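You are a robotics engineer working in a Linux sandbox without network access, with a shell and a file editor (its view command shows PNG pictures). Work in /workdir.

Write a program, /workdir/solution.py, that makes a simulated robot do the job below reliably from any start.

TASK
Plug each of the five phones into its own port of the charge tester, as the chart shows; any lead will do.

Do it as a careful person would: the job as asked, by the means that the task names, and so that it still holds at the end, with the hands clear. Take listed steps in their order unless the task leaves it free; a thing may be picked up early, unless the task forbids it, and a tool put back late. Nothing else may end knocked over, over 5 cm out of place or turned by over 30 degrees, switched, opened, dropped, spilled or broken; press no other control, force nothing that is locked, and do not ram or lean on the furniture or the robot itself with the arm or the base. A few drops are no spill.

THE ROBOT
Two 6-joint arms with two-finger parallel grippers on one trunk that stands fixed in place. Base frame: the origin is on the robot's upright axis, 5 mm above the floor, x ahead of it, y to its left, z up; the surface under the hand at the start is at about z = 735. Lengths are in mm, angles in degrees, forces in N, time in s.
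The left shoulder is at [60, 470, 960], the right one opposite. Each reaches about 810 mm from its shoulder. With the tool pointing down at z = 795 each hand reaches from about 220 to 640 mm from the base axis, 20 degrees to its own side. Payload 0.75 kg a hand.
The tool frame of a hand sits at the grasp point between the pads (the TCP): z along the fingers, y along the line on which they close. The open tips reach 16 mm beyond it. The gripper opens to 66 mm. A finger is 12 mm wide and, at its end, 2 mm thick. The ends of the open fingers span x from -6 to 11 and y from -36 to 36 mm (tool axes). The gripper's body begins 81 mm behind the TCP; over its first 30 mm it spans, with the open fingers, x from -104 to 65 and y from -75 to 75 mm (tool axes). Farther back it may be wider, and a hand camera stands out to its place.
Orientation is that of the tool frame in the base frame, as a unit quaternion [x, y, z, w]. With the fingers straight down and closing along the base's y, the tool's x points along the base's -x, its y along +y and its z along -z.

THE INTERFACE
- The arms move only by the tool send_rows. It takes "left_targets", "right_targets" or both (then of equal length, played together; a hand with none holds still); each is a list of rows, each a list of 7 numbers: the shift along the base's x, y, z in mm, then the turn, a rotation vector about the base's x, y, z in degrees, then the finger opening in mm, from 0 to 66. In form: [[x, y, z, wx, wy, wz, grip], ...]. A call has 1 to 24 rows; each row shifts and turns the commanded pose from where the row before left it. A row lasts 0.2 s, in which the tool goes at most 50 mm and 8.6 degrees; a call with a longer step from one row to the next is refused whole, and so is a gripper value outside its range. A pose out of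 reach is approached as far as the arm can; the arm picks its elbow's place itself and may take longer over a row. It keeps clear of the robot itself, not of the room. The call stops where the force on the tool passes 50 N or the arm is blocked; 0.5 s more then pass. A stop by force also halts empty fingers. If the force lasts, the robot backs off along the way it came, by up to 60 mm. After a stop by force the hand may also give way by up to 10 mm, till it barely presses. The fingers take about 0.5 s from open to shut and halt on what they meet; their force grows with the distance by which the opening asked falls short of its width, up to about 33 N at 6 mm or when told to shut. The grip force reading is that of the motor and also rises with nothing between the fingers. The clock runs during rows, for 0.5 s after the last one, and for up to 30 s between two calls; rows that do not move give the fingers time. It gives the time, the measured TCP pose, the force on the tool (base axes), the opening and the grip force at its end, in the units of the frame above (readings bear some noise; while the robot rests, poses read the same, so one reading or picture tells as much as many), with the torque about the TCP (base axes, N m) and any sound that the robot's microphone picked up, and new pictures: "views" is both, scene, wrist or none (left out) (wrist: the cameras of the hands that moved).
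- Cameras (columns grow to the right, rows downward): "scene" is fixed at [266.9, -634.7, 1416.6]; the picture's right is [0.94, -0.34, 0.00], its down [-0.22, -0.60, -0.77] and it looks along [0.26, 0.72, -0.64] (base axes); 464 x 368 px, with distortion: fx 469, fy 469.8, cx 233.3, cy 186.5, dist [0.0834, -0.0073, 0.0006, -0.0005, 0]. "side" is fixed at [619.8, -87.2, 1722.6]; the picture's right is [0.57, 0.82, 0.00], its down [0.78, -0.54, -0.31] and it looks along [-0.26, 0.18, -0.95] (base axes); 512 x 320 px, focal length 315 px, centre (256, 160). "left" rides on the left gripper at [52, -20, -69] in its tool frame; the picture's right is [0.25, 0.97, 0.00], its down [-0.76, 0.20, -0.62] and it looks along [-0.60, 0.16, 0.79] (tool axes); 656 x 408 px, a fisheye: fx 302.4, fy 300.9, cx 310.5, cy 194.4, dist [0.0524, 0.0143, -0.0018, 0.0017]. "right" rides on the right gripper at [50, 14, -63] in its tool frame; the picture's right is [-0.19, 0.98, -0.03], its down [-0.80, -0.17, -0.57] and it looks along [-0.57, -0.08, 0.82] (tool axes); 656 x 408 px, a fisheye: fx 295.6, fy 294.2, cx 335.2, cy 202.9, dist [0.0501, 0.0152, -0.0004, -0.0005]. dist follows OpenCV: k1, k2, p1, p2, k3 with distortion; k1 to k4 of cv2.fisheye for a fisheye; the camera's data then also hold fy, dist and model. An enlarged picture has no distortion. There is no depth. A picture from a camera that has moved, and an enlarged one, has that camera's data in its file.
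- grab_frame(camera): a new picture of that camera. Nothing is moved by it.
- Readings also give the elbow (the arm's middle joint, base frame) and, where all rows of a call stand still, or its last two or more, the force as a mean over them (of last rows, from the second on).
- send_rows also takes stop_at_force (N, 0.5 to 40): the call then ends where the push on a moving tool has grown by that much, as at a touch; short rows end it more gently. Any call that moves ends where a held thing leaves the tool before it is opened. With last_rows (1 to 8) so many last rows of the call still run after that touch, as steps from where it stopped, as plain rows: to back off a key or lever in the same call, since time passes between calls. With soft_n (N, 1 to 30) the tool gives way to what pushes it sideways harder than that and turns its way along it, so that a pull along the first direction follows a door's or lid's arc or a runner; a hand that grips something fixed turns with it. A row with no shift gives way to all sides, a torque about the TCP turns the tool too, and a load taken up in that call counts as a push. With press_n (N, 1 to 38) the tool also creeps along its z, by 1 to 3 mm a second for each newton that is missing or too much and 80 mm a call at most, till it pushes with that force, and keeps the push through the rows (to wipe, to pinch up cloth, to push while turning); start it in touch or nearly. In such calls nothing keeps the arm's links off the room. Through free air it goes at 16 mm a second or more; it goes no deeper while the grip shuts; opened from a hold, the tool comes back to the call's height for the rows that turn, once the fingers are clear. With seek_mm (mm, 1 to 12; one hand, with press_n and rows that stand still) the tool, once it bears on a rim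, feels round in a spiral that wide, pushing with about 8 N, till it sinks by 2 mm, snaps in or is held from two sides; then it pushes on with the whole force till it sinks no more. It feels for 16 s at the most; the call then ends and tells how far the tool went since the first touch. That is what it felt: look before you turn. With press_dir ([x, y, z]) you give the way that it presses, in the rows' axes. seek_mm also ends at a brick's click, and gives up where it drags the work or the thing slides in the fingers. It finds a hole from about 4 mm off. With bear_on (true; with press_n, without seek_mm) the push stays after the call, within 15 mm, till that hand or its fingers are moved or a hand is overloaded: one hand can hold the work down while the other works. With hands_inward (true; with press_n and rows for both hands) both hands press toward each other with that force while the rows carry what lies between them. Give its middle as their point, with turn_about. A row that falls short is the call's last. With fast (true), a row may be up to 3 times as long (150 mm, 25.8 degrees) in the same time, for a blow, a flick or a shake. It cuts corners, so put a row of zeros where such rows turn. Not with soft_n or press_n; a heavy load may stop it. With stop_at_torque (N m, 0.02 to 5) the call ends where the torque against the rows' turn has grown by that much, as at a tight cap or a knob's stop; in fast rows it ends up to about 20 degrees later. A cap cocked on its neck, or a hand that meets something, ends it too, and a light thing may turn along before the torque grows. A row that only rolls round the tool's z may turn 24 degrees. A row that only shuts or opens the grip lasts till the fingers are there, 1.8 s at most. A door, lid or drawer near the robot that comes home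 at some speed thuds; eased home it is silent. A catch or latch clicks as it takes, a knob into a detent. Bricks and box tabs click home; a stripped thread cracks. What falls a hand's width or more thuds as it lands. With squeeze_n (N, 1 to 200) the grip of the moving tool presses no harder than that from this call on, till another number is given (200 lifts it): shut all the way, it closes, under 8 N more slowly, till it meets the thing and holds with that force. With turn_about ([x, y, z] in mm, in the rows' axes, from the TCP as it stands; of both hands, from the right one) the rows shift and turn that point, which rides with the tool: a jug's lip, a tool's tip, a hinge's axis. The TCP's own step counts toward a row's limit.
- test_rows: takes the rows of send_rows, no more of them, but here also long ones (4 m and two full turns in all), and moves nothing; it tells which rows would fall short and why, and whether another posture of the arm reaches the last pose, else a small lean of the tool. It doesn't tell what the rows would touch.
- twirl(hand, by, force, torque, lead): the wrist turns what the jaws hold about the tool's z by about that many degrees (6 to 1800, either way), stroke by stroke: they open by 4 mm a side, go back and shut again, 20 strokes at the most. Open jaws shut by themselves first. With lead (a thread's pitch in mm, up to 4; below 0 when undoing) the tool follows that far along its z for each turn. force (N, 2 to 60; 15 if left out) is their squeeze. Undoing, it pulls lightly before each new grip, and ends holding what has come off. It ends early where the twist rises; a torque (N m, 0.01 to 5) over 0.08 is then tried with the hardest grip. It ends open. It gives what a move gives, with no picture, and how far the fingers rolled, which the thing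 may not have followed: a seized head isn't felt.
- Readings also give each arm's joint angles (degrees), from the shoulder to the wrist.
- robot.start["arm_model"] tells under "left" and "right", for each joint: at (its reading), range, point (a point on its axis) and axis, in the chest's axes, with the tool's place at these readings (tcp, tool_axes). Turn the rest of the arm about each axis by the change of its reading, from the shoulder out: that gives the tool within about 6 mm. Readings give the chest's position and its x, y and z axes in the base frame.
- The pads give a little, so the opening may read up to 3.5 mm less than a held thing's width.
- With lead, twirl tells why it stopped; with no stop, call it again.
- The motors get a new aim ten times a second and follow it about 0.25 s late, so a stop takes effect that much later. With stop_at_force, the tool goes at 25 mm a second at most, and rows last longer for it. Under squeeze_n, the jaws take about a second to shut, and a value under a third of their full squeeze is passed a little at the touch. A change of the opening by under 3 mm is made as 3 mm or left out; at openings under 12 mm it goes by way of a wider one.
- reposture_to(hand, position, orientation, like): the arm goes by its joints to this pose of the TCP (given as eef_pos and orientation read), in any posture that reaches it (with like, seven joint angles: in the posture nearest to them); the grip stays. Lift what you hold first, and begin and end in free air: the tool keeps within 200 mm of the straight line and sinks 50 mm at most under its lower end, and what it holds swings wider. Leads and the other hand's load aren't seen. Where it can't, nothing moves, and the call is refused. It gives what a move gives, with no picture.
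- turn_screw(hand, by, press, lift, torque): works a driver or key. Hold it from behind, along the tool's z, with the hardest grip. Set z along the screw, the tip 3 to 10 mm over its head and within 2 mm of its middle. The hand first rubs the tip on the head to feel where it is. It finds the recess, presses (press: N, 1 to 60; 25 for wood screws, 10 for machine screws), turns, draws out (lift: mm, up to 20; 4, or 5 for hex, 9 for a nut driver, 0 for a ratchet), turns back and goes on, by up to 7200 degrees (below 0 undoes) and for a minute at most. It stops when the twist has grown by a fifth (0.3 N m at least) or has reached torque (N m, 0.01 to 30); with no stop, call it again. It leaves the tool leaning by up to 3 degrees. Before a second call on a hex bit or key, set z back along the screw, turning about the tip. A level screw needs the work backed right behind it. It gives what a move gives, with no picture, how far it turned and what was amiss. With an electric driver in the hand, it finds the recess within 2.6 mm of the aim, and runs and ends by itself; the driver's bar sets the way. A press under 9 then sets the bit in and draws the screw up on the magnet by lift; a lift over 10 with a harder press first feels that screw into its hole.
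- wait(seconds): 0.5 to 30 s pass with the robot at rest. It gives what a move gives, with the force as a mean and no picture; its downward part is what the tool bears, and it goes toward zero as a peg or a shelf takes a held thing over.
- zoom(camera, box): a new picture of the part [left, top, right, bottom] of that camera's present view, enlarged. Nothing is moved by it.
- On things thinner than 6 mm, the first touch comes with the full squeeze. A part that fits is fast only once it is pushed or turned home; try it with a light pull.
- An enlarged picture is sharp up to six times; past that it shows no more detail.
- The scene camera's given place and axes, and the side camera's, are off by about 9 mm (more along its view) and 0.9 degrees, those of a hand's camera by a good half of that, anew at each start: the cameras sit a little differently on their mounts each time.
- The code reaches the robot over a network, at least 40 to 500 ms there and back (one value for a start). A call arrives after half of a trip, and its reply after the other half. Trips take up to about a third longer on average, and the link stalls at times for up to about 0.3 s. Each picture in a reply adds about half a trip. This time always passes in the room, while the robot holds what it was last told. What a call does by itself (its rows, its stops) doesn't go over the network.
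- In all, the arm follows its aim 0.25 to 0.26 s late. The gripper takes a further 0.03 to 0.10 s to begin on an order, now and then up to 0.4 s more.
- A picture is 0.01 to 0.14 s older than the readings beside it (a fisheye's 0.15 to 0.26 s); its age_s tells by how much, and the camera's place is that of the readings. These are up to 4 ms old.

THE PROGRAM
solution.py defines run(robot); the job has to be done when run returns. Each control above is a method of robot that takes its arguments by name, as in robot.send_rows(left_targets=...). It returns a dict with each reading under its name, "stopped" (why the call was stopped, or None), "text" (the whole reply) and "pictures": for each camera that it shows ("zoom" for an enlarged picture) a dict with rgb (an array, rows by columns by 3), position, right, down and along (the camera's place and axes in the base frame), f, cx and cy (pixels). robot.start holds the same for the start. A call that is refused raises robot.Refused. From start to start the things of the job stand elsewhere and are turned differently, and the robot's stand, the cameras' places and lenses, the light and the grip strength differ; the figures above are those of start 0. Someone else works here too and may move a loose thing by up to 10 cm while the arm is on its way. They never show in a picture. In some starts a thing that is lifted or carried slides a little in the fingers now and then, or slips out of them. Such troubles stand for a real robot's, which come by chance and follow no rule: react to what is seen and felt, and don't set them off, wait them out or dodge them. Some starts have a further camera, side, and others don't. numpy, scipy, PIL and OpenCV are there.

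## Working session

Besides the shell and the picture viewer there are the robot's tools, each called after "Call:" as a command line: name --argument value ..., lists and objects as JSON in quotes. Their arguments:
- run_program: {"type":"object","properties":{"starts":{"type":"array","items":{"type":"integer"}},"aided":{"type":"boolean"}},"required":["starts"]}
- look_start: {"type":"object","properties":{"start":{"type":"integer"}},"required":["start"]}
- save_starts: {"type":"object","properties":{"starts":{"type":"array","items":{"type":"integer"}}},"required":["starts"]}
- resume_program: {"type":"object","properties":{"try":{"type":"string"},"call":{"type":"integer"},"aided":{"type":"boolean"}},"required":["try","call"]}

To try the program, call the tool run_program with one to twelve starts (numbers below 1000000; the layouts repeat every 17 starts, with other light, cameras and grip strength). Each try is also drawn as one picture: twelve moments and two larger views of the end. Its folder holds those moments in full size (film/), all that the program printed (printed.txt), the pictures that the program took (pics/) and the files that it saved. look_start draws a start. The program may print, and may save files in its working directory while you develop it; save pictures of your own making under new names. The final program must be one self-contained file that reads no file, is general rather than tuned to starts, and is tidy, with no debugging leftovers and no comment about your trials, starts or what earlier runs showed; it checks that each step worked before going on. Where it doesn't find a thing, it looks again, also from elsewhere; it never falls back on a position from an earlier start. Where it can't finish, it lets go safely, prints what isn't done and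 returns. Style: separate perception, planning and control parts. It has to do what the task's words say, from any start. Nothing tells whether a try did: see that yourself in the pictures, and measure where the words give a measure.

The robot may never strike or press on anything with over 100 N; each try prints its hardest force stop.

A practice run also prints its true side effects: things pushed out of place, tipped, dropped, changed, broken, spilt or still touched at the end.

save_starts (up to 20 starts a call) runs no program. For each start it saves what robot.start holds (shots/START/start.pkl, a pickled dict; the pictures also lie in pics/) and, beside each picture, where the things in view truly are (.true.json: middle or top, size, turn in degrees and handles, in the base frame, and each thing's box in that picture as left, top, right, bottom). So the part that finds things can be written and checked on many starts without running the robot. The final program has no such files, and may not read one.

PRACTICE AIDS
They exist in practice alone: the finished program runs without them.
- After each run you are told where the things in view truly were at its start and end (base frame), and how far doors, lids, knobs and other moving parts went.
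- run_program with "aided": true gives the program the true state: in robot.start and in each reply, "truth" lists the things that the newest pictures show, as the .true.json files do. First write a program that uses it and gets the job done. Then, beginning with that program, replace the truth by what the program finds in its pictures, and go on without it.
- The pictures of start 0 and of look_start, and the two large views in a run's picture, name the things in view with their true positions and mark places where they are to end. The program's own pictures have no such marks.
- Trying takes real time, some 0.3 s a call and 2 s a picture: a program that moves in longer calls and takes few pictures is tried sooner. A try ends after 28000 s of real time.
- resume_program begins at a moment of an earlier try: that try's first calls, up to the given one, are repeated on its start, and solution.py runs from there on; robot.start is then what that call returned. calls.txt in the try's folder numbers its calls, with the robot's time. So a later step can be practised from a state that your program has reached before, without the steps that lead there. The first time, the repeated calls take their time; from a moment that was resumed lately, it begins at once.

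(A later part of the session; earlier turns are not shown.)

```bash
cd /workdir && ls && wc -l src/*.py && cat mk.sh && cat src/h_handle.py src/i_job.py src/z_run.py
```

```text
__pycache__
dev
mk.sh
pics
runs
shots
solution.py
src
src_v1
src_v3
start0
tmp
   166 src/a_geometry.py
   270 src/b_vision.py
   216 src/c_model.py
   412 src/d_find.py
   331 src/e_plan.py
   179 src/f_arm.py
   131 src/g_survey.py
   234 src/h_handle.py
   143 src/i_job.py
    15 src/z_run.py
  2097 total
#!/bin/bash
cd /workdir
if [ -z "$1" ]; then cat src/[a-z]_*.py > solution.py; else cat src/[a-y]_*.py dev/debug.py dev/$1.py > solution.py; fi
python3 -m py_compile solution.py && wc -l solution.py
# ======================================================================================================================
# Control: handling a plug
# ======================================================================================================================

PAD_GIVE = 1.05


class Grasp:
    """Takes a plug off the table and keeps track of its pose in the fingers."""

    def __init__(self, arm, rig, pinch):
        self.arm, self.rig, self.pinch, self.plug = arm, rig, pinch, pinch.plug
        self.hold = None

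    def sight(self, views, spread):
        if self.pinch.part == "body":
            views.append(self.arm.look(self.plug.place, 80))
            frame = find_lying_plug(views, self.arm.width, self.plug, spread + self.plug.hangs * np.r_[1, 0, 3, 6, 4, 2, 0])
            if frame is None:
                raise NotThere(f"the {self.plug} does not lie as it seemed to")
            self.plug.frame = frame

    def land(self):
        """Set the open fingers down on the table to either side of the plug."""
        arm, table, views = self.arm, self.rig.table, []
        arm.opening = self.pinch.opening
        arm.move(raised(self.pinch.landing, 80), raised(self.pinch.landing, 50))
        self.sight(views, [3, 3, 0.5, 2, 2, 4, 0.005])
        glide = Glide(arm, (0, 0, -1))
        glide.back_off(self.pinch.landing, 30)
        glide.advance(self.pinch.landing, -17)
        glide.correct(0.8)
        self.sight(views, [1, 1, 1, 3, 3, 1, 0.005])
        landing = self.pinch.landing
        glide.advance(landing, -11, rows=3)
        glide.correct(0.5)
        glide.advance(landing, 1.2)
        if apply(arm.tool, CORNER)[2] > max(table + 2.5, self.plug.place[2] + 0.5):
            raise Trouble(f"a finger did not get down beside the {self.plug}")

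    def close(self, tolerance=0.6):
        """Shut the fingers. Their opening tells whether they have the plug, and nothing else with it."""
        self.arm.grip(0)
        excess = self.arm.width + PAD_GIVE - self.pinch.width
        if not -2 < excess < tolerance:
            other_kind = abs(excess) > 3 and self.pinch.part == "body"
            raise (NotThere if other_kind else Trouble)(f"the fingers closed to {self.arm.width} mm on the {self.plug}")
        seen = inverse(self.arm.tool) @ self.plug.frame
        pitch = -np.degrees(np.arcsin(self.plug.frame[2, 0]))
        self.hold = inverse(self.pinch.tool(np.eye(4))) @ pose(turn=(0, pitch, 0))
        self.hold[[0, 2], 3] = seen[[0, 2], 3]

    def lift(self):
        """Draw the plug out from under whatever hangs over it, and raise it."""
        behind = apply(inverse(self.rig.frame), self.plug.place)[0]
        drawn = pose(-self.rig.frame[:3, 0] * max(behind + 60, 10)) @ self.arm.tool
        self.arm.move(raised(self.arm.tool, 5), raised(drawn, 12), raised(drawn, 58), step=12)

    def take(self):
        self.land()
        self.close()
        if self.pinch.part == "body":
            self.lift()

    def check(self, view):
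        """See how the plug lies in the fingers now."""
        hold = find_held_plug(view, self.arm.width, self.plug, self.hold)
        if hold is None or self.arm.width < self.pinch.width - 3.5:
            raise Trouble(f"the {self.plug} has slipped in the fingers")
        self.hold = hold

    def lay_down(self, step):
        if self.pinch.part == "body":
            self.arm.move(raised(step.goal, 58), step=18)
            self.arm.move(raised(step.goal, 1.5), step=8)
        else:
            self.arm.move(raised(self.arm.tool, 8), raised(step.goal, 8), raised(step.goal, 4), step=6)
        self.plug.frame = step.rest

    def let_go(self):
        arm = self.arm
        if arm.opening == 0:
            arm.grip(max(arm.width, self.pinch.width) + 7)
        self.hold = None
        back = -arm.tool[:3, 2]
        arm.send([(*back * 8, 0, 0, 0)] * 3 + [(*back * 6 + (0, 0, 12), 0, 0, 0)] * 3 + [np.zeros(6)] * 2)


class Insertion:
    """Finds a socket's mouth with the nose of a held plug, and presses the plug home."""
    OFFSETS = grid(np.arange(-3, 3.1, 0.2), np.arange(-3, 3.1, 0.2))
    CATCH, FORCE_LIMIT = 0.95, 57

    def __init__(self, grasp, socket):
        self.grasp, self.arm, self.socket = grasp, grasp.arm, socket
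        self.mouth, self.stop = socket.frame @ pose((socket.slide, 0, 0)), 0
        self.length = socket.kind.plug.nose[0] * grasp.plug.scale
        self.glide = Glide(self.arm, socket.frame[:3, 0], self.tip[:3, 3])
        self.misses = []

    @property
    def tip(self):
        return self.grasp.hold @ pose((self.socket.kind.plug.reach * self.grasp.plug.scale, 0, 0))

    @property
    def offset(self):
        """Where the nose's tip is, seen from the mouth."""
        return (inverse(self.mouth) @ self.arm.tool @ self.tip)[:3, 3]

    def tool_at(self, *offset):
        return self.mouth @ pose(offset) @ self.socket.entry(self.arm.side) @ inverse(self.tip)

    def lookout(self):
        """The tool's pose from which the camera sees most of the socket between the fingers."""
        rim = apply(self.mouth, self.socket.kind.rim.lines[0] * 1.5)
        return min((self.tool_at(-15, aside, -self.grasp.pinch.lean / 10) for aside in range(-9, 10)),
                   key=lambda tool: Fingers(self.arm.width).hide(self.arm.mount[:3, 3], apply(inverse(tool), rim)).sum())

    def sight(self, contact, may_rise):
        """Measure the plug and the mouth in one picture, or from above if the hand hides the mouth."""
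        self.arm.move(self.lookout(), step=10)
        view = self.arm.look(apply(self.arm.tool @ self.grasp.hold, (5, 0, 1)), 60)
        self.grasp.check(view)
        if not self.locate(view, 1.5, contact) and may_rise:
            self.arm.move(self.tool_at(-14, -16 * np.sign(self.arm.mount[1, 3]), 42), step=15)
            self.locate(self.arm.look(self.mouth[:3, 3], 60), 2.5, contact)
            self.arm.move(self.tool_at(-15, 0, 0), step=10)

    def locate(self, view, spread, contact):
        """Put the mouth on its line of sight. A phone may have slid along its rack, and where the tool has had
        contact beside the mouth, that tells best how far ahead it is."""
        fit = find_socket(view, replace(self.socket, frame=self.mouth), self.grasp.plug.scale, self.arm.width, spread, 0.45)
        if fit:
            ray = (fit.place - view.eye) / ((fit.place - view.eye) @ self.mouth[:3, 0])
            slid = (self.mouth[2, 3] - fit.place[2]) / ray[2] * (self.socket.kind is SLIM)
            if contact is not None and slid > -0.8:
                felt = (inverse(self.mouth) @ contact @ self.tip)[0, 3]
                slid += 0.8 * np.clip(felt - 0.4 - slid, -4, 3)
                self.stop = np.clip(apply(inverse(self.socket.frame), fit.place + slid * ray)[0], -3, 3)
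            self.mouth[:3, 3] = fit.place + slid * ray * (contact is not None or slid < -1.7)
        return fit is not None

    def catches(self, offset):
        return 1 / (1 + (np.abs(self.OFFSETS - offset).max(1) / self.CATCH) ** 6)

    def touch(self):
        """Set the nose on the spot where the mouth most likely is."""
        odds = (1 + (self.OFFSETS ** 2 / (0.8, 1.4)).sum(1)) ** -3.0
        for miss in self.misses:
            odds *= 1 - 0.85 * self.catches(apply(inverse(self.mouth), miss)[1:])
        target = self.tool_at(0, *max(self.OFFSETS, key=lambda offset: self.catches(offset) @ odds))
        self.glide.back_off(target, 16)
        for distance, share in ((-8, 0.8), (-3.5, 0.5)):
            self.glide.advance(target, distance)
            self.glide.correct(share)
        self.glide.advance(target, 1.5)
        self.misses.append((self.arm.tool @ self.tip)[:3, 3])
        for distance in np.arange(self.slack, 4, -6)[::-1]:
            self.glide.advance(target, distance)
        return target

    @property
    def slack(self):
        """How far a phone will slide before it meets its stop."""
        return max(0, (inverse(self.mouth) @ self.socket.frame)[0, 3] + self.stop)

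    def press(self, target):
        """Push on, the harder the deeper the nose is, until the plug snaps home. Tells whether it did."""
        snaps, effort, depth = self.arm.heard.count("snap"), 3, self.offset[0]
        with contextlib.suppress(Stopped):
            while self.arm.heard.count("snap") == snaps:
                way = self.slack + self.length - depth
                allowed = min(np.interp(way, (4.3, 6.8), (28, 11)), self.FORCE_LIMIT - self.arm.force)
                if effort > allowed + 4 or way < -5 or np.abs(self.offset[1:]).max() > 3.3:
                    break
                self.glide.advance(target, depth + (2 if effort < 8 else 1), force=min(effort, allowed))
                gain, depth = self.offset[0] - depth, self.offset[0]
                effort += 5 * (gain < 1.2)
        self.glide.advance(target, self.offset[0])
        return self.arm.heard.count("snap") > snaps

    def looks_home(self):
        """Whether the nose is deep in the mouth, and not merely pushed back in the fingers."""
        if self.offset[0] > self.slack + self.length - 2:
            self.grasp.check(self.arm.look(apply(self.arm.tool, self.grasp.hold[:3, 3]), 60))
        return self.offset[0] > self.slack + self.length - 2 and np.abs(self.offset[1:]).max() < 2.8

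    def carry_out(self):
        self.arm.move(self.tool_at(-38, 0, 22), raised(self.lookout(), 20), step=18)
        contact = None
        for attempt in range(6):
            self.sight(contact, may_rise=attempt in (0, 3))
            target = self.touch()
            if self.press(target) or self.looks_home():
                return
            contact = self.arm.tool
            self.glide.back_off(target, 4, rows=8)
            self.arm.move(self.tool_at(-12, 0, 0), step=4)
        raise Trouble(f"the {self.grasp.plug} does not go into {self.socket.name}")


def sight_seat(arm, rig, socket):
    place = apply(socket.frame, (-18, 0, 0))
    arm.opening = 66
    face(arm, place, heading_of(socket.frame), 25, 50, 20)
    view = arm.look(place, 70)
    seat = find_seated_plug(view, socket, rig.scale(socket.kind))
    socket.slide = find_slide(view, socket, rig.scale(SLIM)) if seat is None and socket.kind is SLIM else 0
    return seat


def press_home(arm, lean, rig, socket, seat):
    """Take hold of a plug that stands out of its socket, and push it in."""
    plug = Plug(socket.kind, socket.lead, socket.frame, rig.scale(socket.kind))
    plug.frame = socket.frame @ socket.entry(arm.side) @ pose((seat[0, 3] - plug.half[0], 0, 0))
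    grasp = Grasp(arm, rig, body_pinches(plug, [lean])[0])
    tool = grasp.pinch.tool(plug.frame)
    arm.opening = grasp.pinch.width + 10
    arm.move(raised(tool, 45), raised(tool, 25))
    try:
        glide = Glide(arm, (0, 0, -1))
        glide.back_off(tool, 30)
        glide.advance(tool, -12)
        glide.correct(0.8)
        glide.advance(tool, 0)
        grasp.close(tolerance=1.5)
        insertion = Insertion(grasp, socket)
        target = insertion.tool_at(0, 0, 0)
        insertion.glide.back_off(target, -insertion.offset[0])
        return insertion.press(target)
    finally:
        grasp.let_go()


# ======================================================================================================================
# The job
# ======================================================================================================================

class Job:
    MOST_STEPS, MOST_SWEEPS = 45, 12

    def __init__(self, arms):
        self.arms = arms
        self.rig, colours = survey(arms)
        order = match_colours(sight_chart(arms, self.rig), [colours[phone] for phone in self.rig.phones])
        self.pairs = [(port, self.rig.phones[index]) for port, index in zip(self.rig.ports, order)]
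        for port, phone in self.pairs:
            phone.name = f"the phone for {port.name}"
        self.bench = Bench(self.rig)
        self.planner = Planner(arms, self.rig, self.bench, self.pairs)
        self.steps = self.sweeps = 0

    @property
    def empty_sockets(self):
        return [socket for pair in self.pairs for socket in pair if not socket.lead]

    def use(self, arm):
        for other in self.arms:
            if other is not arm and not other.parked:
                other.park()
        return arm

    def look_at(self, place, height=270):
        arm = self.use(self.planner.arms_for(place)[0])
        arm.opening = 66
        place = np.r_[place[:2], self.rig.table]
        missing = self.bench.missing_kinds() if self.sweeps > 1 else []
        self.bench.take_in(look_down(arm, place, height, 120), arm.width, place, missing)

    def sweep(self):
        """Look over the table before the rig, each time from other places."""
        behind, first, height = ((-85, 10, 290), (-170, 60, 290), (-50, 50, 230), (-130, -40, 240))[self.sweeps % 4]
        self.sweeps += 1
        for across in np.arange(self.rig.span[0] + first, self.rig.span[1] + 60, 120):
            self.look_at(apply(self.rig.frame, (behind, across, 0)), height)
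        for plug in self.planner.wishes():
            if plug.merit < 0.42:
                self.look_at(plug.place, 220)

    def next_step(self):
        """The best step, planned on new pictures of the places that it touches."""
        for looks in itertools.count():
            step = self.planner.next_step()
            stale = [place for place in step.places[:3 if looks < 6 else 1] if not self.bench.is_fresh(place)] if step else []
            if not stale:
                return step
            self.look_at(stale[0])

    def put_back(self, grasp, socket):
        """Lay a plug that is still in the fingers on a free spot, unless its nose is in the socket."""
        arm, plug = grasp.arm, grasp.plug
        if grasp.hold is not None and arm.width > 6:
            distance = np.linalg.norm(difference(arm.tool @ grasp.hold, socket.frame)[:3])
            if distance > plug.kind.plug.reach * plug.scale - 3:
                arm.send([(*self.rig.frame[:3, 0] * -3, 0, 0, 0)] * 4 + [(-2, 0, 6, 0, 0, 0)] * 4)
                if step := self.planner.setting_down(arm, grasp.pinch, socket):
                    grasp.lay_down(step)

    def check_seat(self, socket):
        """See whether a plug is home in a socket, and press it home if not. Tells whether all was well at once."""
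        for attempt in range(4):
            arm, lean = min(self.planner.servers[socket], key=lambda server: server[0].parked)
            seat = sight_seat(self.use(arm), self.rig, socket)
            socket.home = is_home(seat, socket.presses)
            if seat is None:
                socket.lead, socket.presses = None, 0
                del self.bench.hanging[socket]
            if seat is None or socket.home or attempt == 3:
                return socket.home and attempt == 0
            print(f"Pressing the plug in {socket.name} home.")
            with contextlib.suppress(Trouble):
                snapped = press_home(arm, lean, self.rig, socket, seat)
                socket.presses = 1 if snapped else socket.presses + 1
            arm.park()

    def carry_out(self, step):
        arm, plug, socket = self.use(step.arm), step.pinch.plug, step.socket
        grasp, offered = Grasp(arm, self.rig, step.pinch), False
        self.steps += 1
        self.planner.note(step)
        self.bench.watched.clear()
        try:
            grasp.take()
            self.planner.bind(plug.colour, socket)
            if step.goal is None:
                offered = True
                Insertion(grasp, socket).carry_out()
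            else:
                grasp.lay_down(step)
            grasp.let_go()
        except Trouble as trouble:
            print(f"Trying anew, since {trouble}.")
            if isinstance(trouble, NotThere):
                self.bench.mistaken.append(replace(plug))
            with contextlib.suppress(Trouble):
                self.put_back(grasp, socket)
            with contextlib.suppress(Trouble):
                grasp.let_go()
            arm.park()
        if offered:
            socket.lead, self.bench.hanging[socket] = plug.colour, hanging_course(plug, socket, self.rig.table)
            self.check_seat(socket)
        if socket.lead:
            self.bench.candidates = [other for other in self.bench.candidates if not other.overlaps(plug)]
        else:
            self.look_at(plug.place)

    def inspect(self):
        """Check every plug that was put in. Tells whether all were home."""
        for arm in self.arms:
            arm.heard = ""
        sockets = sorted((socket for socket in self.rig.sockets if socket.lead), key=lambda socket: socket.frame[1, 3])
        return all([self.check_seat(socket) for socket in sockets])

    def go_on(self):
        """Do what comes next. Tells whether the job is done."""
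        if not self.empty_sockets or any("pop" in arm.heard for arm in self.arms):
            self.steps += 3
            return self.inspect() and not self.empty_sockets
        all_found = len(self.planner.wishes()) == len(self.empty_sockets)
        if (all_found or self.sweeps >= 2 + self.steps // 6) and (step := self.next_step()):
            self.carry_out(step)
        else:
            self.sweep()
        return False

    def finish(self):
        while self.steps < self.MOST_STEPS and self.sweeps < self.MOST_SWEEPS:
            try:
                if self.go_on():
                    return
            except Trouble as trouble:
                print(f"Looking anew, since {trouble}.")
                self.steps += 1
                self.use(None)


def run(robot):
    arms, job = [Arm(robot, name) for name in ("left", "right")], None
    try:
        for arm in arms:
            arm.park()
        job = Job(arms)
        job.finish()
    except Trouble as trouble:
        print(f"Giving up, since {trouble}.")
    for arm in arms:
        with contextlib.suppress(Trouble):
            arm.opening = max(arm.opening, 30)
            arm.park()
    undone = [socket.name for pair in job.pairs for socket in pair if not socket.home] if job else ["any socket"]
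    print(f"Not done: no plug is home in {', '.join(undone)}." if undone else "All five phones are plugged in.")
```

```bash
cd /workdir && cat src/e_plan.py
```

```text
# ======================================================================================================================
# Planning
# ======================================================================================================================

LEANS = (28, 22, 34, 16, 40, 45, 10)
BODY_GRIP = -3
COVER_COST, HINDRANCE_COST, OUT_OF_REACH_COST, REPEAT_COST, MOVE_COST, WIDE_FIRST_COST = 8, 6, 5, 2.5, 1.8, 7


def exposure(frames, cord, doubt, lean=LEANS[0]):
    """How surely, from 0 to 1, a cord passes where the fingers would close on plugs in given poses."""
    x, y, z = np.moveaxis((cord - frames[..., None, :3, 3]) @ frames[..., :3, :3], -1, 0)
    rear = -8 - z.clip(0) * np.tan(np.radians(lean + 11))
    distances = np.hypot(x - np.clip(x, rear, -2), y) - np.interp(z, (0, 10), (4, 10)) - 0.4 * doubt
    return np.clip(1 - distances.min(-1) / doubt, 0, 1)


def meet(lines, others):
    """Whether each of some lines crosses each of some others, seen from above."""
    return np.array([[KDTree(line[:, :2]).query(other[:, :2])[0].min() < 6 for other in others] for line in lines])


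def hanging_course(plug, socket, table):
    """Where a plug's cord will hang once it is plugged in."""
    part = np.linspace(0, 1, 25)[:, None]
    start, bend = apply(socket.frame, [(-31, 0, 0), (-75, 0, 0)])
    course = (1 - part) ** 2 * start + 2 * part * (1 - part) * bend + part ** 2 * plug.pivot
    course[:, 2] = table + sag(np.linalg.norm((course - start)[:, :2], axis=1))
    return course


@dataclass(eq=False)
class Pinch:
    """A way of taking a lying plug by its body or cord. The spot is a pose on the table, in the plug's flat frame."""
    plug: Plug
    part: str
    spot: np.ndarray
    width: float
    lean: float

    def tool(self, frame):
        """The tool's pose while it holds the plug in a level pose."""
        return frame @ self.spot @ hand_pose((0, 0, 0), 0, self.lean)

    def gaps(self):
        """The free room for the fingers to the left and to the right."""
        x, y, _ = apply(inverse(self.spot), self.plug.marks).T
        beside = y[(x > -1.5 - 7 * np.tan(np.radians(self.lean + 11))) & (x < 10.5)]
        return np.array([np.sort(np.r_[np.abs(beside[beside * side > 0]) - self.width / 2, [16] * 3])[2]
                         for side in (1, -1)])

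    @property
    def leeways(self):
        return np.clip((self.gaps - 2.5) / 2, 1.5, 5)

    @property
    def opening(self):
        return self.width + self.leeways.sum()

    @property
    def landing(self):
        """The tool's pose when the open fingers stand on the table. It goes along with a plug that is rolled or hangs."""
        frame = self.plug.flat
        if self.part == "body":
            roll = np.degrees(np.arcsin(self.plug.frame[2, 1]))
            roll = np.clip(roll - np.clip(roll, -12, 12), -38, 38)
            height = max(np.radians(abs(roll)) * self.opening / 2, self.plug.hangs * (self.plug.place[2] - frame[2, 3] - 2))
            frame = frame @ pose((0, 0, height), (roll, 0, 0))
        return self.tool(frame) @ pose((0, self.leeways @ (0.5, -0.5), 0))

    @property
    def risk(self):
        return np.interp(self.gaps - 4 * (self.part == "cord"), (-1, 1.5, 4, 8), (7, 4, 1.5, 0)).sum()


def body_pinches(plug, leans=LEANS, turns=(0,)):
    return [Pinch(plug, "body", level((along, 0, -plug.half[2]), turn), 2 * plug.half[1], lean)
            for turn in turns for along in (BODY_GRIP, -7, 0) for lean in leans]


def cord_pinches(plug, index):
    place = (*plug.cord[index, :2], plug.table)
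    heading = bearing(plug.cord[index - 2] - plug.cord[index + 1])
    return [Pinch(plug, "cord", inverse(plug.flat) @ level(place, heading + turn), 2 * PlugShape.CORD, lean)
            for turn in (0, 180) for lean in (12, 0, 25, 38)]


def shifts(plug, rig):
    """Ways to lay a plug down before the rig, about as its cord would turn it.

    Gives the poses to which it is carried, those in which it comes to rest and how unsure each way is.
    """
    spots = apply(rig.frame, grid(np.arange(-190, -40, 14.0), np.arange(*rig.span, 12.0), (0,)))
    spots[:, 2] = rig.table + plug.half[2]
    for other in rig.sockets:
        if other.lead == plug.colour:
            spots = spots[np.linalg.norm(spots - other.frame[:3, 3], axis=1) < 330]
    spots, turns = np.repeat(spots, 3, 0), np.tile((0, -20, 20), len(spots))
    headings = bearing(spots - plug.pivot) + wrap(heading_of(plug.flat) - bearing(plug.place - plug.pivot)) / 2 + turns
    rests = np.array([level(spot, heading) for spot, heading in zip(spots, headings)])
    pushed = np.linalg.norm(plug.place - plug.pivot) - np.linalg.norm(spots - plug.pivot, axis=1)
    way = np.linalg.norm(spots - plug.place, axis=1)
    doubts = way / 150 + np.abs(turns) / 40 + pushed.clip(0) / 30 + (20 + 40 * plug.hangs - way).clip(0) / 5
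    return raised(rests, 9 * plug.hangs), rests, doubts


def tows(plug, spot):
    """Ways to drag a plug backwards by a spot of its cord, in the same form. It trails behind like a cart."""
    grip = (plug.flat @ spot)[:3, 3]
    length, carried, rests, doubts = np.linalg.norm(plug.place - grip), [], [], []
    for turn, way in itertools.product((0, -30, 30, -55, 55), (30, 45, 60, 80)):
        heading = bearing(plug.place - grip) + turn
        shift = apply(level((0, 0, 0), heading), (-way, 0, 0))
        lag = 2 * np.degrees(np.arctan(np.tan(np.radians(turn) / 2) * np.exp(-way / length)))
        place = apply(level(grip + shift, heading - lag), (length, 0, plug.half[2]))
        carried.append(pose(shift) @ plug.flat)
        rests.append(level(place, heading_of(plug.flat) + turn - lag))
        doubts.append(way / 100 + length / 200)
    return np.array(carried), np.array(rests), np.array(doubts)


def obstacles(rig):
    """Points on the fronts of the tester and the racks, and on the plugs in them."""
    across = np.arange(*rig.span, 6.0)
    points = [apply(rig.frame, np.c_[behind, across, rig.table - rig.frame[2, 3] + height])
              for behind, height in (rig.front(across, part) for part in (0.1, 0.4, 0.65, 1))]
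    return np.vstack(points + [apply(socket.frame, grid((-38, -24, -12), (-7, 0, 7), (-4, 4)))
                               for socket in rig.sockets if socket.lead])


def hand_is_clear(tool, opening, points):
    """Whether neither the fingers nor the gripper's body and camera touch any of some points on their way down."""
    fingers = Solid(np.vstack([grid(xs, (-opening / 2 - thick, opening / 2 + thick), (z,))
                               for xs, thick, z in (((-2, 8), 2, 16), ((-13, 14), 15, -14), ((-25, 25), 35, -81))]))
    body = Solid(grid((-104, 75), (-75, 75), (-75, -200)))
    points = apply(inverse(tool), points - grid((0,), (0,), range(0, 45, 7))[:, None])
    return min(fingers.distance(points).min(), body.distance(points).min()) > 2


class Crossings:
    """Tells how much the cord of each loose plug, once that is plugged in, would hinder each of the others.

    A wide plug also hinders the slim one of its own lead, which is lighter and is dragged and rolled over by the cord.
    """

    def __init__(self, wishes, rig):
        self.plugs, self.others = list(wishes), 1 - np.eye(len(wishes))
        self.frames = np.array([plug.flat for plug in wishes])
        self.courses = np.array([hanging_course(plug, socket, rig.table) for plug, socket in wishes.items()])
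        self.covers = exposure(self.frames, self.courses[:, None], 18) * self.others
        mouths = np.array([socket.frame @ pose((-25, 0, -20)) for socket in wishes.values()])
        ends = collections.Counter(plug.colour for plug in wishes)
        dragged = np.array([plug.flat @ pose((40 * (ends[plug.colour] > 1), 0, 0)) for plug in wishes])
        near = exposure(mouths, self.courses[:, None], 10) + exposure(dragged, self.courses[:, None], 25)
        ways = np.linspace(self.frames[:, :3, 3], (mouths @ pose((-30, 0, 0)))[:, :3, 3], 30, axis=1)
        hooks = meet(self.courses, [plug.cord for plug in wishes]) * (0.3 + 2 * meet(self.courses, ways))
        self.hindrances = (HINDRANCE_COST * self.covers + (near + hooks) * self.others).sum(1)
        self.hindrances += np.linalg.norm(ways[:, -1] - ways[:, 0], axis=1) / 200
        self.hindrances += [(plug.kind is WIDE) * (1 if rig.holds(plug.colour, SLIM) else WIDE_FIRST_COST) for plug in wishes]

    def outlook(self, prices, plug, rests, awkwardness):
        """What the next plugging would cost with a plug in each of some other poses, and what harm it does there."""
        index = self.plugs.index(plug)
        covered = exposure(rests[:, None], self.courses, 18) * self.others[index]
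        costs = prices + self.hindrances + HINDRANCE_COST * (covered - self.covers[:, index])
        costs += (awkwardness - np.nan_to_num(prices[index], posinf=0)).clip(0)[:, None]
        costs[:, index] = awkwardness + self.hindrances[index]
        cords = np.linspace(rests[:, :3, 3], plug.pivot, 25, axis=1)
        return costs.min(1) + covered.sum(1) + 3 * exposure(self.frames, cords[:, None], 14) @ self.others[index]


@dataclass
class Step:
    """Take a plug and plug it into its socket, or, given a goal for the tool, bring it to rest in a better pose."""
    cost: float
    arm: object
    pinch: Pinch
    socket: Socket
    goal: np.ndarray = None
    rest: np.ndarray = None

    @property
    def places(self):
        frames = (self.pinch.plug.flat, self.pinch.plug.flat @ self.pinch.spot, self.rest)
        return [frame[:3, 3] for frame in frames if frame is not None]


class Planner:
    def __init__(self, arms, rig, bench, pairs):
        self.arms, self.rig, self.bench, self.pairs = arms, rig, bench, pairs
        self.servers = {socket: self.find_servers(socket) for socket in rig.sockets}
        self.tried, self.moves, self.bound = collections.defaultdict(list), collections.Counter(), {}

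    def find_servers(self, socket):
        """Each (arm, lean) with which a plug gets into a socket."""
        for socket.skew in range(6):
            servers = [(arm, lean) for arm in self.arms for lean in LEANS if arm.model.reaches(
                *(socket.frame @ socket.entry(arm.side) @ hand_pose((x, 0, -4), 0, lean) for x in (-45, -12)))]
            if servers:
                break
        return servers

    def arms_for(self, place):
        return sorted(self.arms, key=lambda arm: -arm.side * place[1])

    def bind(self, colour, socket):
        self.bound[colour] = next(pair for pair in self.pairs if socket in pair)

    def wishes(self):
        """The socket for each loose plug. Leads that are not yet bound go to the phones in the order in which they lie."""
        plugs, leads = self.bench.loose_plugs(), dict(self.bound)
        colours = sorted({plug.colour for plug in plugs} - set(leads))
        pairs = [pair for pair in self.pairs if pair not in leads.values()]

        def way(colour, phone):
            ends = [plug for plug in plugs if plug.colour == colour]
            middle = np.mean([plug.cord[-8:] for plug in ends], (0, 1))
            return np.sum((middle - phone.frame[:3, 3]) ** 2) - 1e6 * sum(plug.merit for plug in ends)

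        costs = np.reshape([way(colour, phone) for colour in colours for _, phone in pairs], (len(colours), len(pairs)))
        leads.update({colours[i]: pairs[j] for i, j in zip(*linear_sum_assignment(costs))})
        return {plug: socket for plug in plugs for socket in leads.get(plug.colour, ()) if socket.kind is plug.kind}

    def note(self, step):
        """Remember a step, so that it is tried in another way if it comes to nothing."""
        name = str(step.pinch.plug)
        self.tried[name].append((step.places[1], step.arm, step.pinch.lean, step.goal is None))
        self.moves[name] += step.goal is not None

    def cover(self, frames, lean=LEANS[0]):
        return COVER_COST * sum(exposure(frames, cord, 10, lean) for cord in self.bench.hanging.values())

    def price(self, pinch):
        spot = raised(pinch.plug.flat @ pinch.spot, 4)
        crossing = sum(exposure(spot, other.cord, 6) for other in self.bench.loose_plugs() if other is not pinch.plug)
        repeats = sum(np.linalg.norm(place - spot[:3, 3]) < 14 for place, *_ in self.tried[str(pinch.plug)])
        return pinch.risk + self.cover(spot, pinch.lean) + 2 * crossing + REPEAT_COST * repeats

    def takers(self, pinches, servers=None):
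        """Each (price, arm, pinch) that can be carried out, the safest first."""
        points, before = obstacles(self.rig), [how for _, *how in self.tried[str(pinches[0].plug)]]
        strained = {arm: lean for arm, lean in sorted(servers or (), key=lambda server: -server[1])}
        offers = [(price + before.count([arm, pinch.lean, bool(servers)]) + (strained.get(arm) == pinch.lean), arm, pinch)
                  for price, pinch in zip(map(self.price, pinches), pinches) for arm in self.arms_for(pinch.plug.place)
                  if servers is None or (arm, pinch.lean) in servers]
        for price, arm, pinch in sorted(offers, key=lambda offer: round(2 * offer[0])):
            landing = pinch.landing
            if hand_is_clear(landing, pinch.opening, points) and arm.model.reaches(raised(landing, 80), landing):
                yield price, arm, pinch

    def plugging(self, plug, socket):
        takers = () if plug.hangs else self.takers(body_pinches(plug), self.servers[socket])
        return next((Step(*taker, socket) for taker in takers), None)

    def remoteness(self, frames, socket):
        """How far poses of a plug are from the easy reach of the arms that serve its socket."""
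        excess = np.min([arm.model.span(frames @ hand_pose((BODY_GRIP, 0, -4), 0, lean)) - arm.model.stretch
                         for arm, lean in self.servers[socket]], 0)
        return np.interp(excess, (-65, -45, -15, 400), (0, 0.7, OUT_OF_REACH_COST, OUT_OF_REACH_COST + 16))

    def awkwardness(self, plug, socket, rests):
        """How hard it would be to plug a plug in from each of some poses."""
        marks = self.bench.marks[(plug.off_cord(self.bench.marks) > 6)
                                 & (np.abs(apply(inverse(plug.flat), self.bench.marks) / (26, 14, 99)).max(1) > 1)]
        axes = rests[:, None, :3, 3] + rests[:, None, :3, 0] * np.array([[-12], [0], [8]])
        room = KDTree(marks).query(axes)[0].min(1)
        askew = np.abs(wrap(bearing(rests[:, :, 0]) - heading_of(self.rig.frame))) - 50
        cramped = TrueArm.NEAREST_TO_TRUNK[0] + 90 - rests[:, 0, 3]
        return (np.interp(room, (9, 16, 28), (5, 1.5, 0)) + askew.clip(0) / 30 + cramped.clip(0) / 15
                + self.cover(rests) + self.remoteness(rests, socket))

    def can_plug_from(self, rest, socket):
        return any(arm.model.reaches(raised(tool, 80), tool) and hand_is_clear(tool, 26, obstacles(self.rig))
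                   for arm, lean in self.servers[socket] for tool in [rest @ hand_pose((BODY_GRIP, 0, -4), 0, lean)])

    def best_way(self, takers, socket, carried, rests, costs, limit=np.inf):
        """The cheapest of some ways to move a plug that can be carried out, or None if none is below a limit."""
        best, points = None, obstacles(self.rig)
        for index in np.argsort(costs):
            for price, arm, pinch in takers:
                cost = costs[index] + price
                goal = pinch.tool(carried[index]) if cost < limit else None
                if goal is not None and arm.model.reaches(raised(goal, 60), goal) and hand_is_clear(goal, 26, points):
                    if not self.can_plug_from(rests[index], socket):
                        cost += 3 + max(OUT_OF_REACH_COST - self.remoteness(rests[index], socket), 0)
                    if cost < limit:
                        best, limit = Step(cost, arm, pinch, socket, goal, rests[index]), cost
                    break
        return best

    def movings(self, plug, socket, outlook, limit):
        """Steps that bring a plug to a better pose, by its body or by its cord."""
        spots = sorted((cord_pinches(plug, index) for index in (range(11, 20) if plug.hangs else range(3, 16))),
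                       key=lambda pinches: self.price(pinches[0]) + np.linalg.norm(pinches[0].spot[:3, 3]) / 100)
        for pinches in [body_pinches(plug, (22, 10, 34, 0, 42), (0, 180))] + spots[:5:2]:
            takers = list(itertools.islice(self.takers(pinches), 7))
            if takers and takers[0][0] < limit:
                by_cord = pinches[0].part == "cord"
                carried, rests, doubts = tows(plug, pinches[0].spot) if by_cord else shifts(plug, self.rig)
                costs = doubts + outlook(plug, rests, self.awkwardness(plug, socket, rests))
                costs += by_cord * self.cover(carried @ pinches[0].spot @ pose((0, 0, 8)), 0) / 2
                if step := self.best_way(takers, socket, carried, rests, costs, limit):
                    limit = step.cost
                    yield step

    def setting_down(self, arm, pinch, socket):
        """The step that lays a held plug on a free spot, or None."""
        carried, rests, doubts = shifts(pinch.plug, self.rig)
        return self.best_way([(0, arm, pinch)], socket, carried, rests, doubts + self.awkwardness(pinch.plug, socket, rests))

    def next_step(self):
        """Plug in what is safe to take and hinders no other plug. A plug that no arm can plug in from where it lies is
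        moved while there is room; others are only moved where that makes the very next plugging much easier."""
        wishes = self.wishes()
        if not wishes:
            return None
        crossings = Crossings(wishes, self.rig)
        direct = [self.plugging(plug, socket) for plug, socket in wishes.items()]
        doubts = np.interp([plug.merit for plug in wishes], (0.3, 0.4), (4, 0))
        prices = np.array([step.cost if step else np.inf for step in direct]) + doubts
        steps = [replace(step, cost=cost) for step, cost in zip(direct, prices + crossings.hindrances) if step]
        for (plug, socket), plugging, doubt in zip(wishes.items(), direct, doubts):
            extra = doubt + MOVE_COST * (self.moves[str(plug)] + 1 if plugging else self.moves[str(plug)] / 3 - 1)
            limit = min([np.inf] + [step.cost for step in steps]) - extra
            if limit > 0.8:
                outlook = functools.partial(crossings.outlook, prices)
                steps += [replace(step, cost=step.cost + extra) for step in self.movings(plug, socket, outlook, limit)]
        return min(steps, key=lambda step: step.cost + 0.3 * (not self.bench.is_fresh(step.places[0])), default=None)
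```

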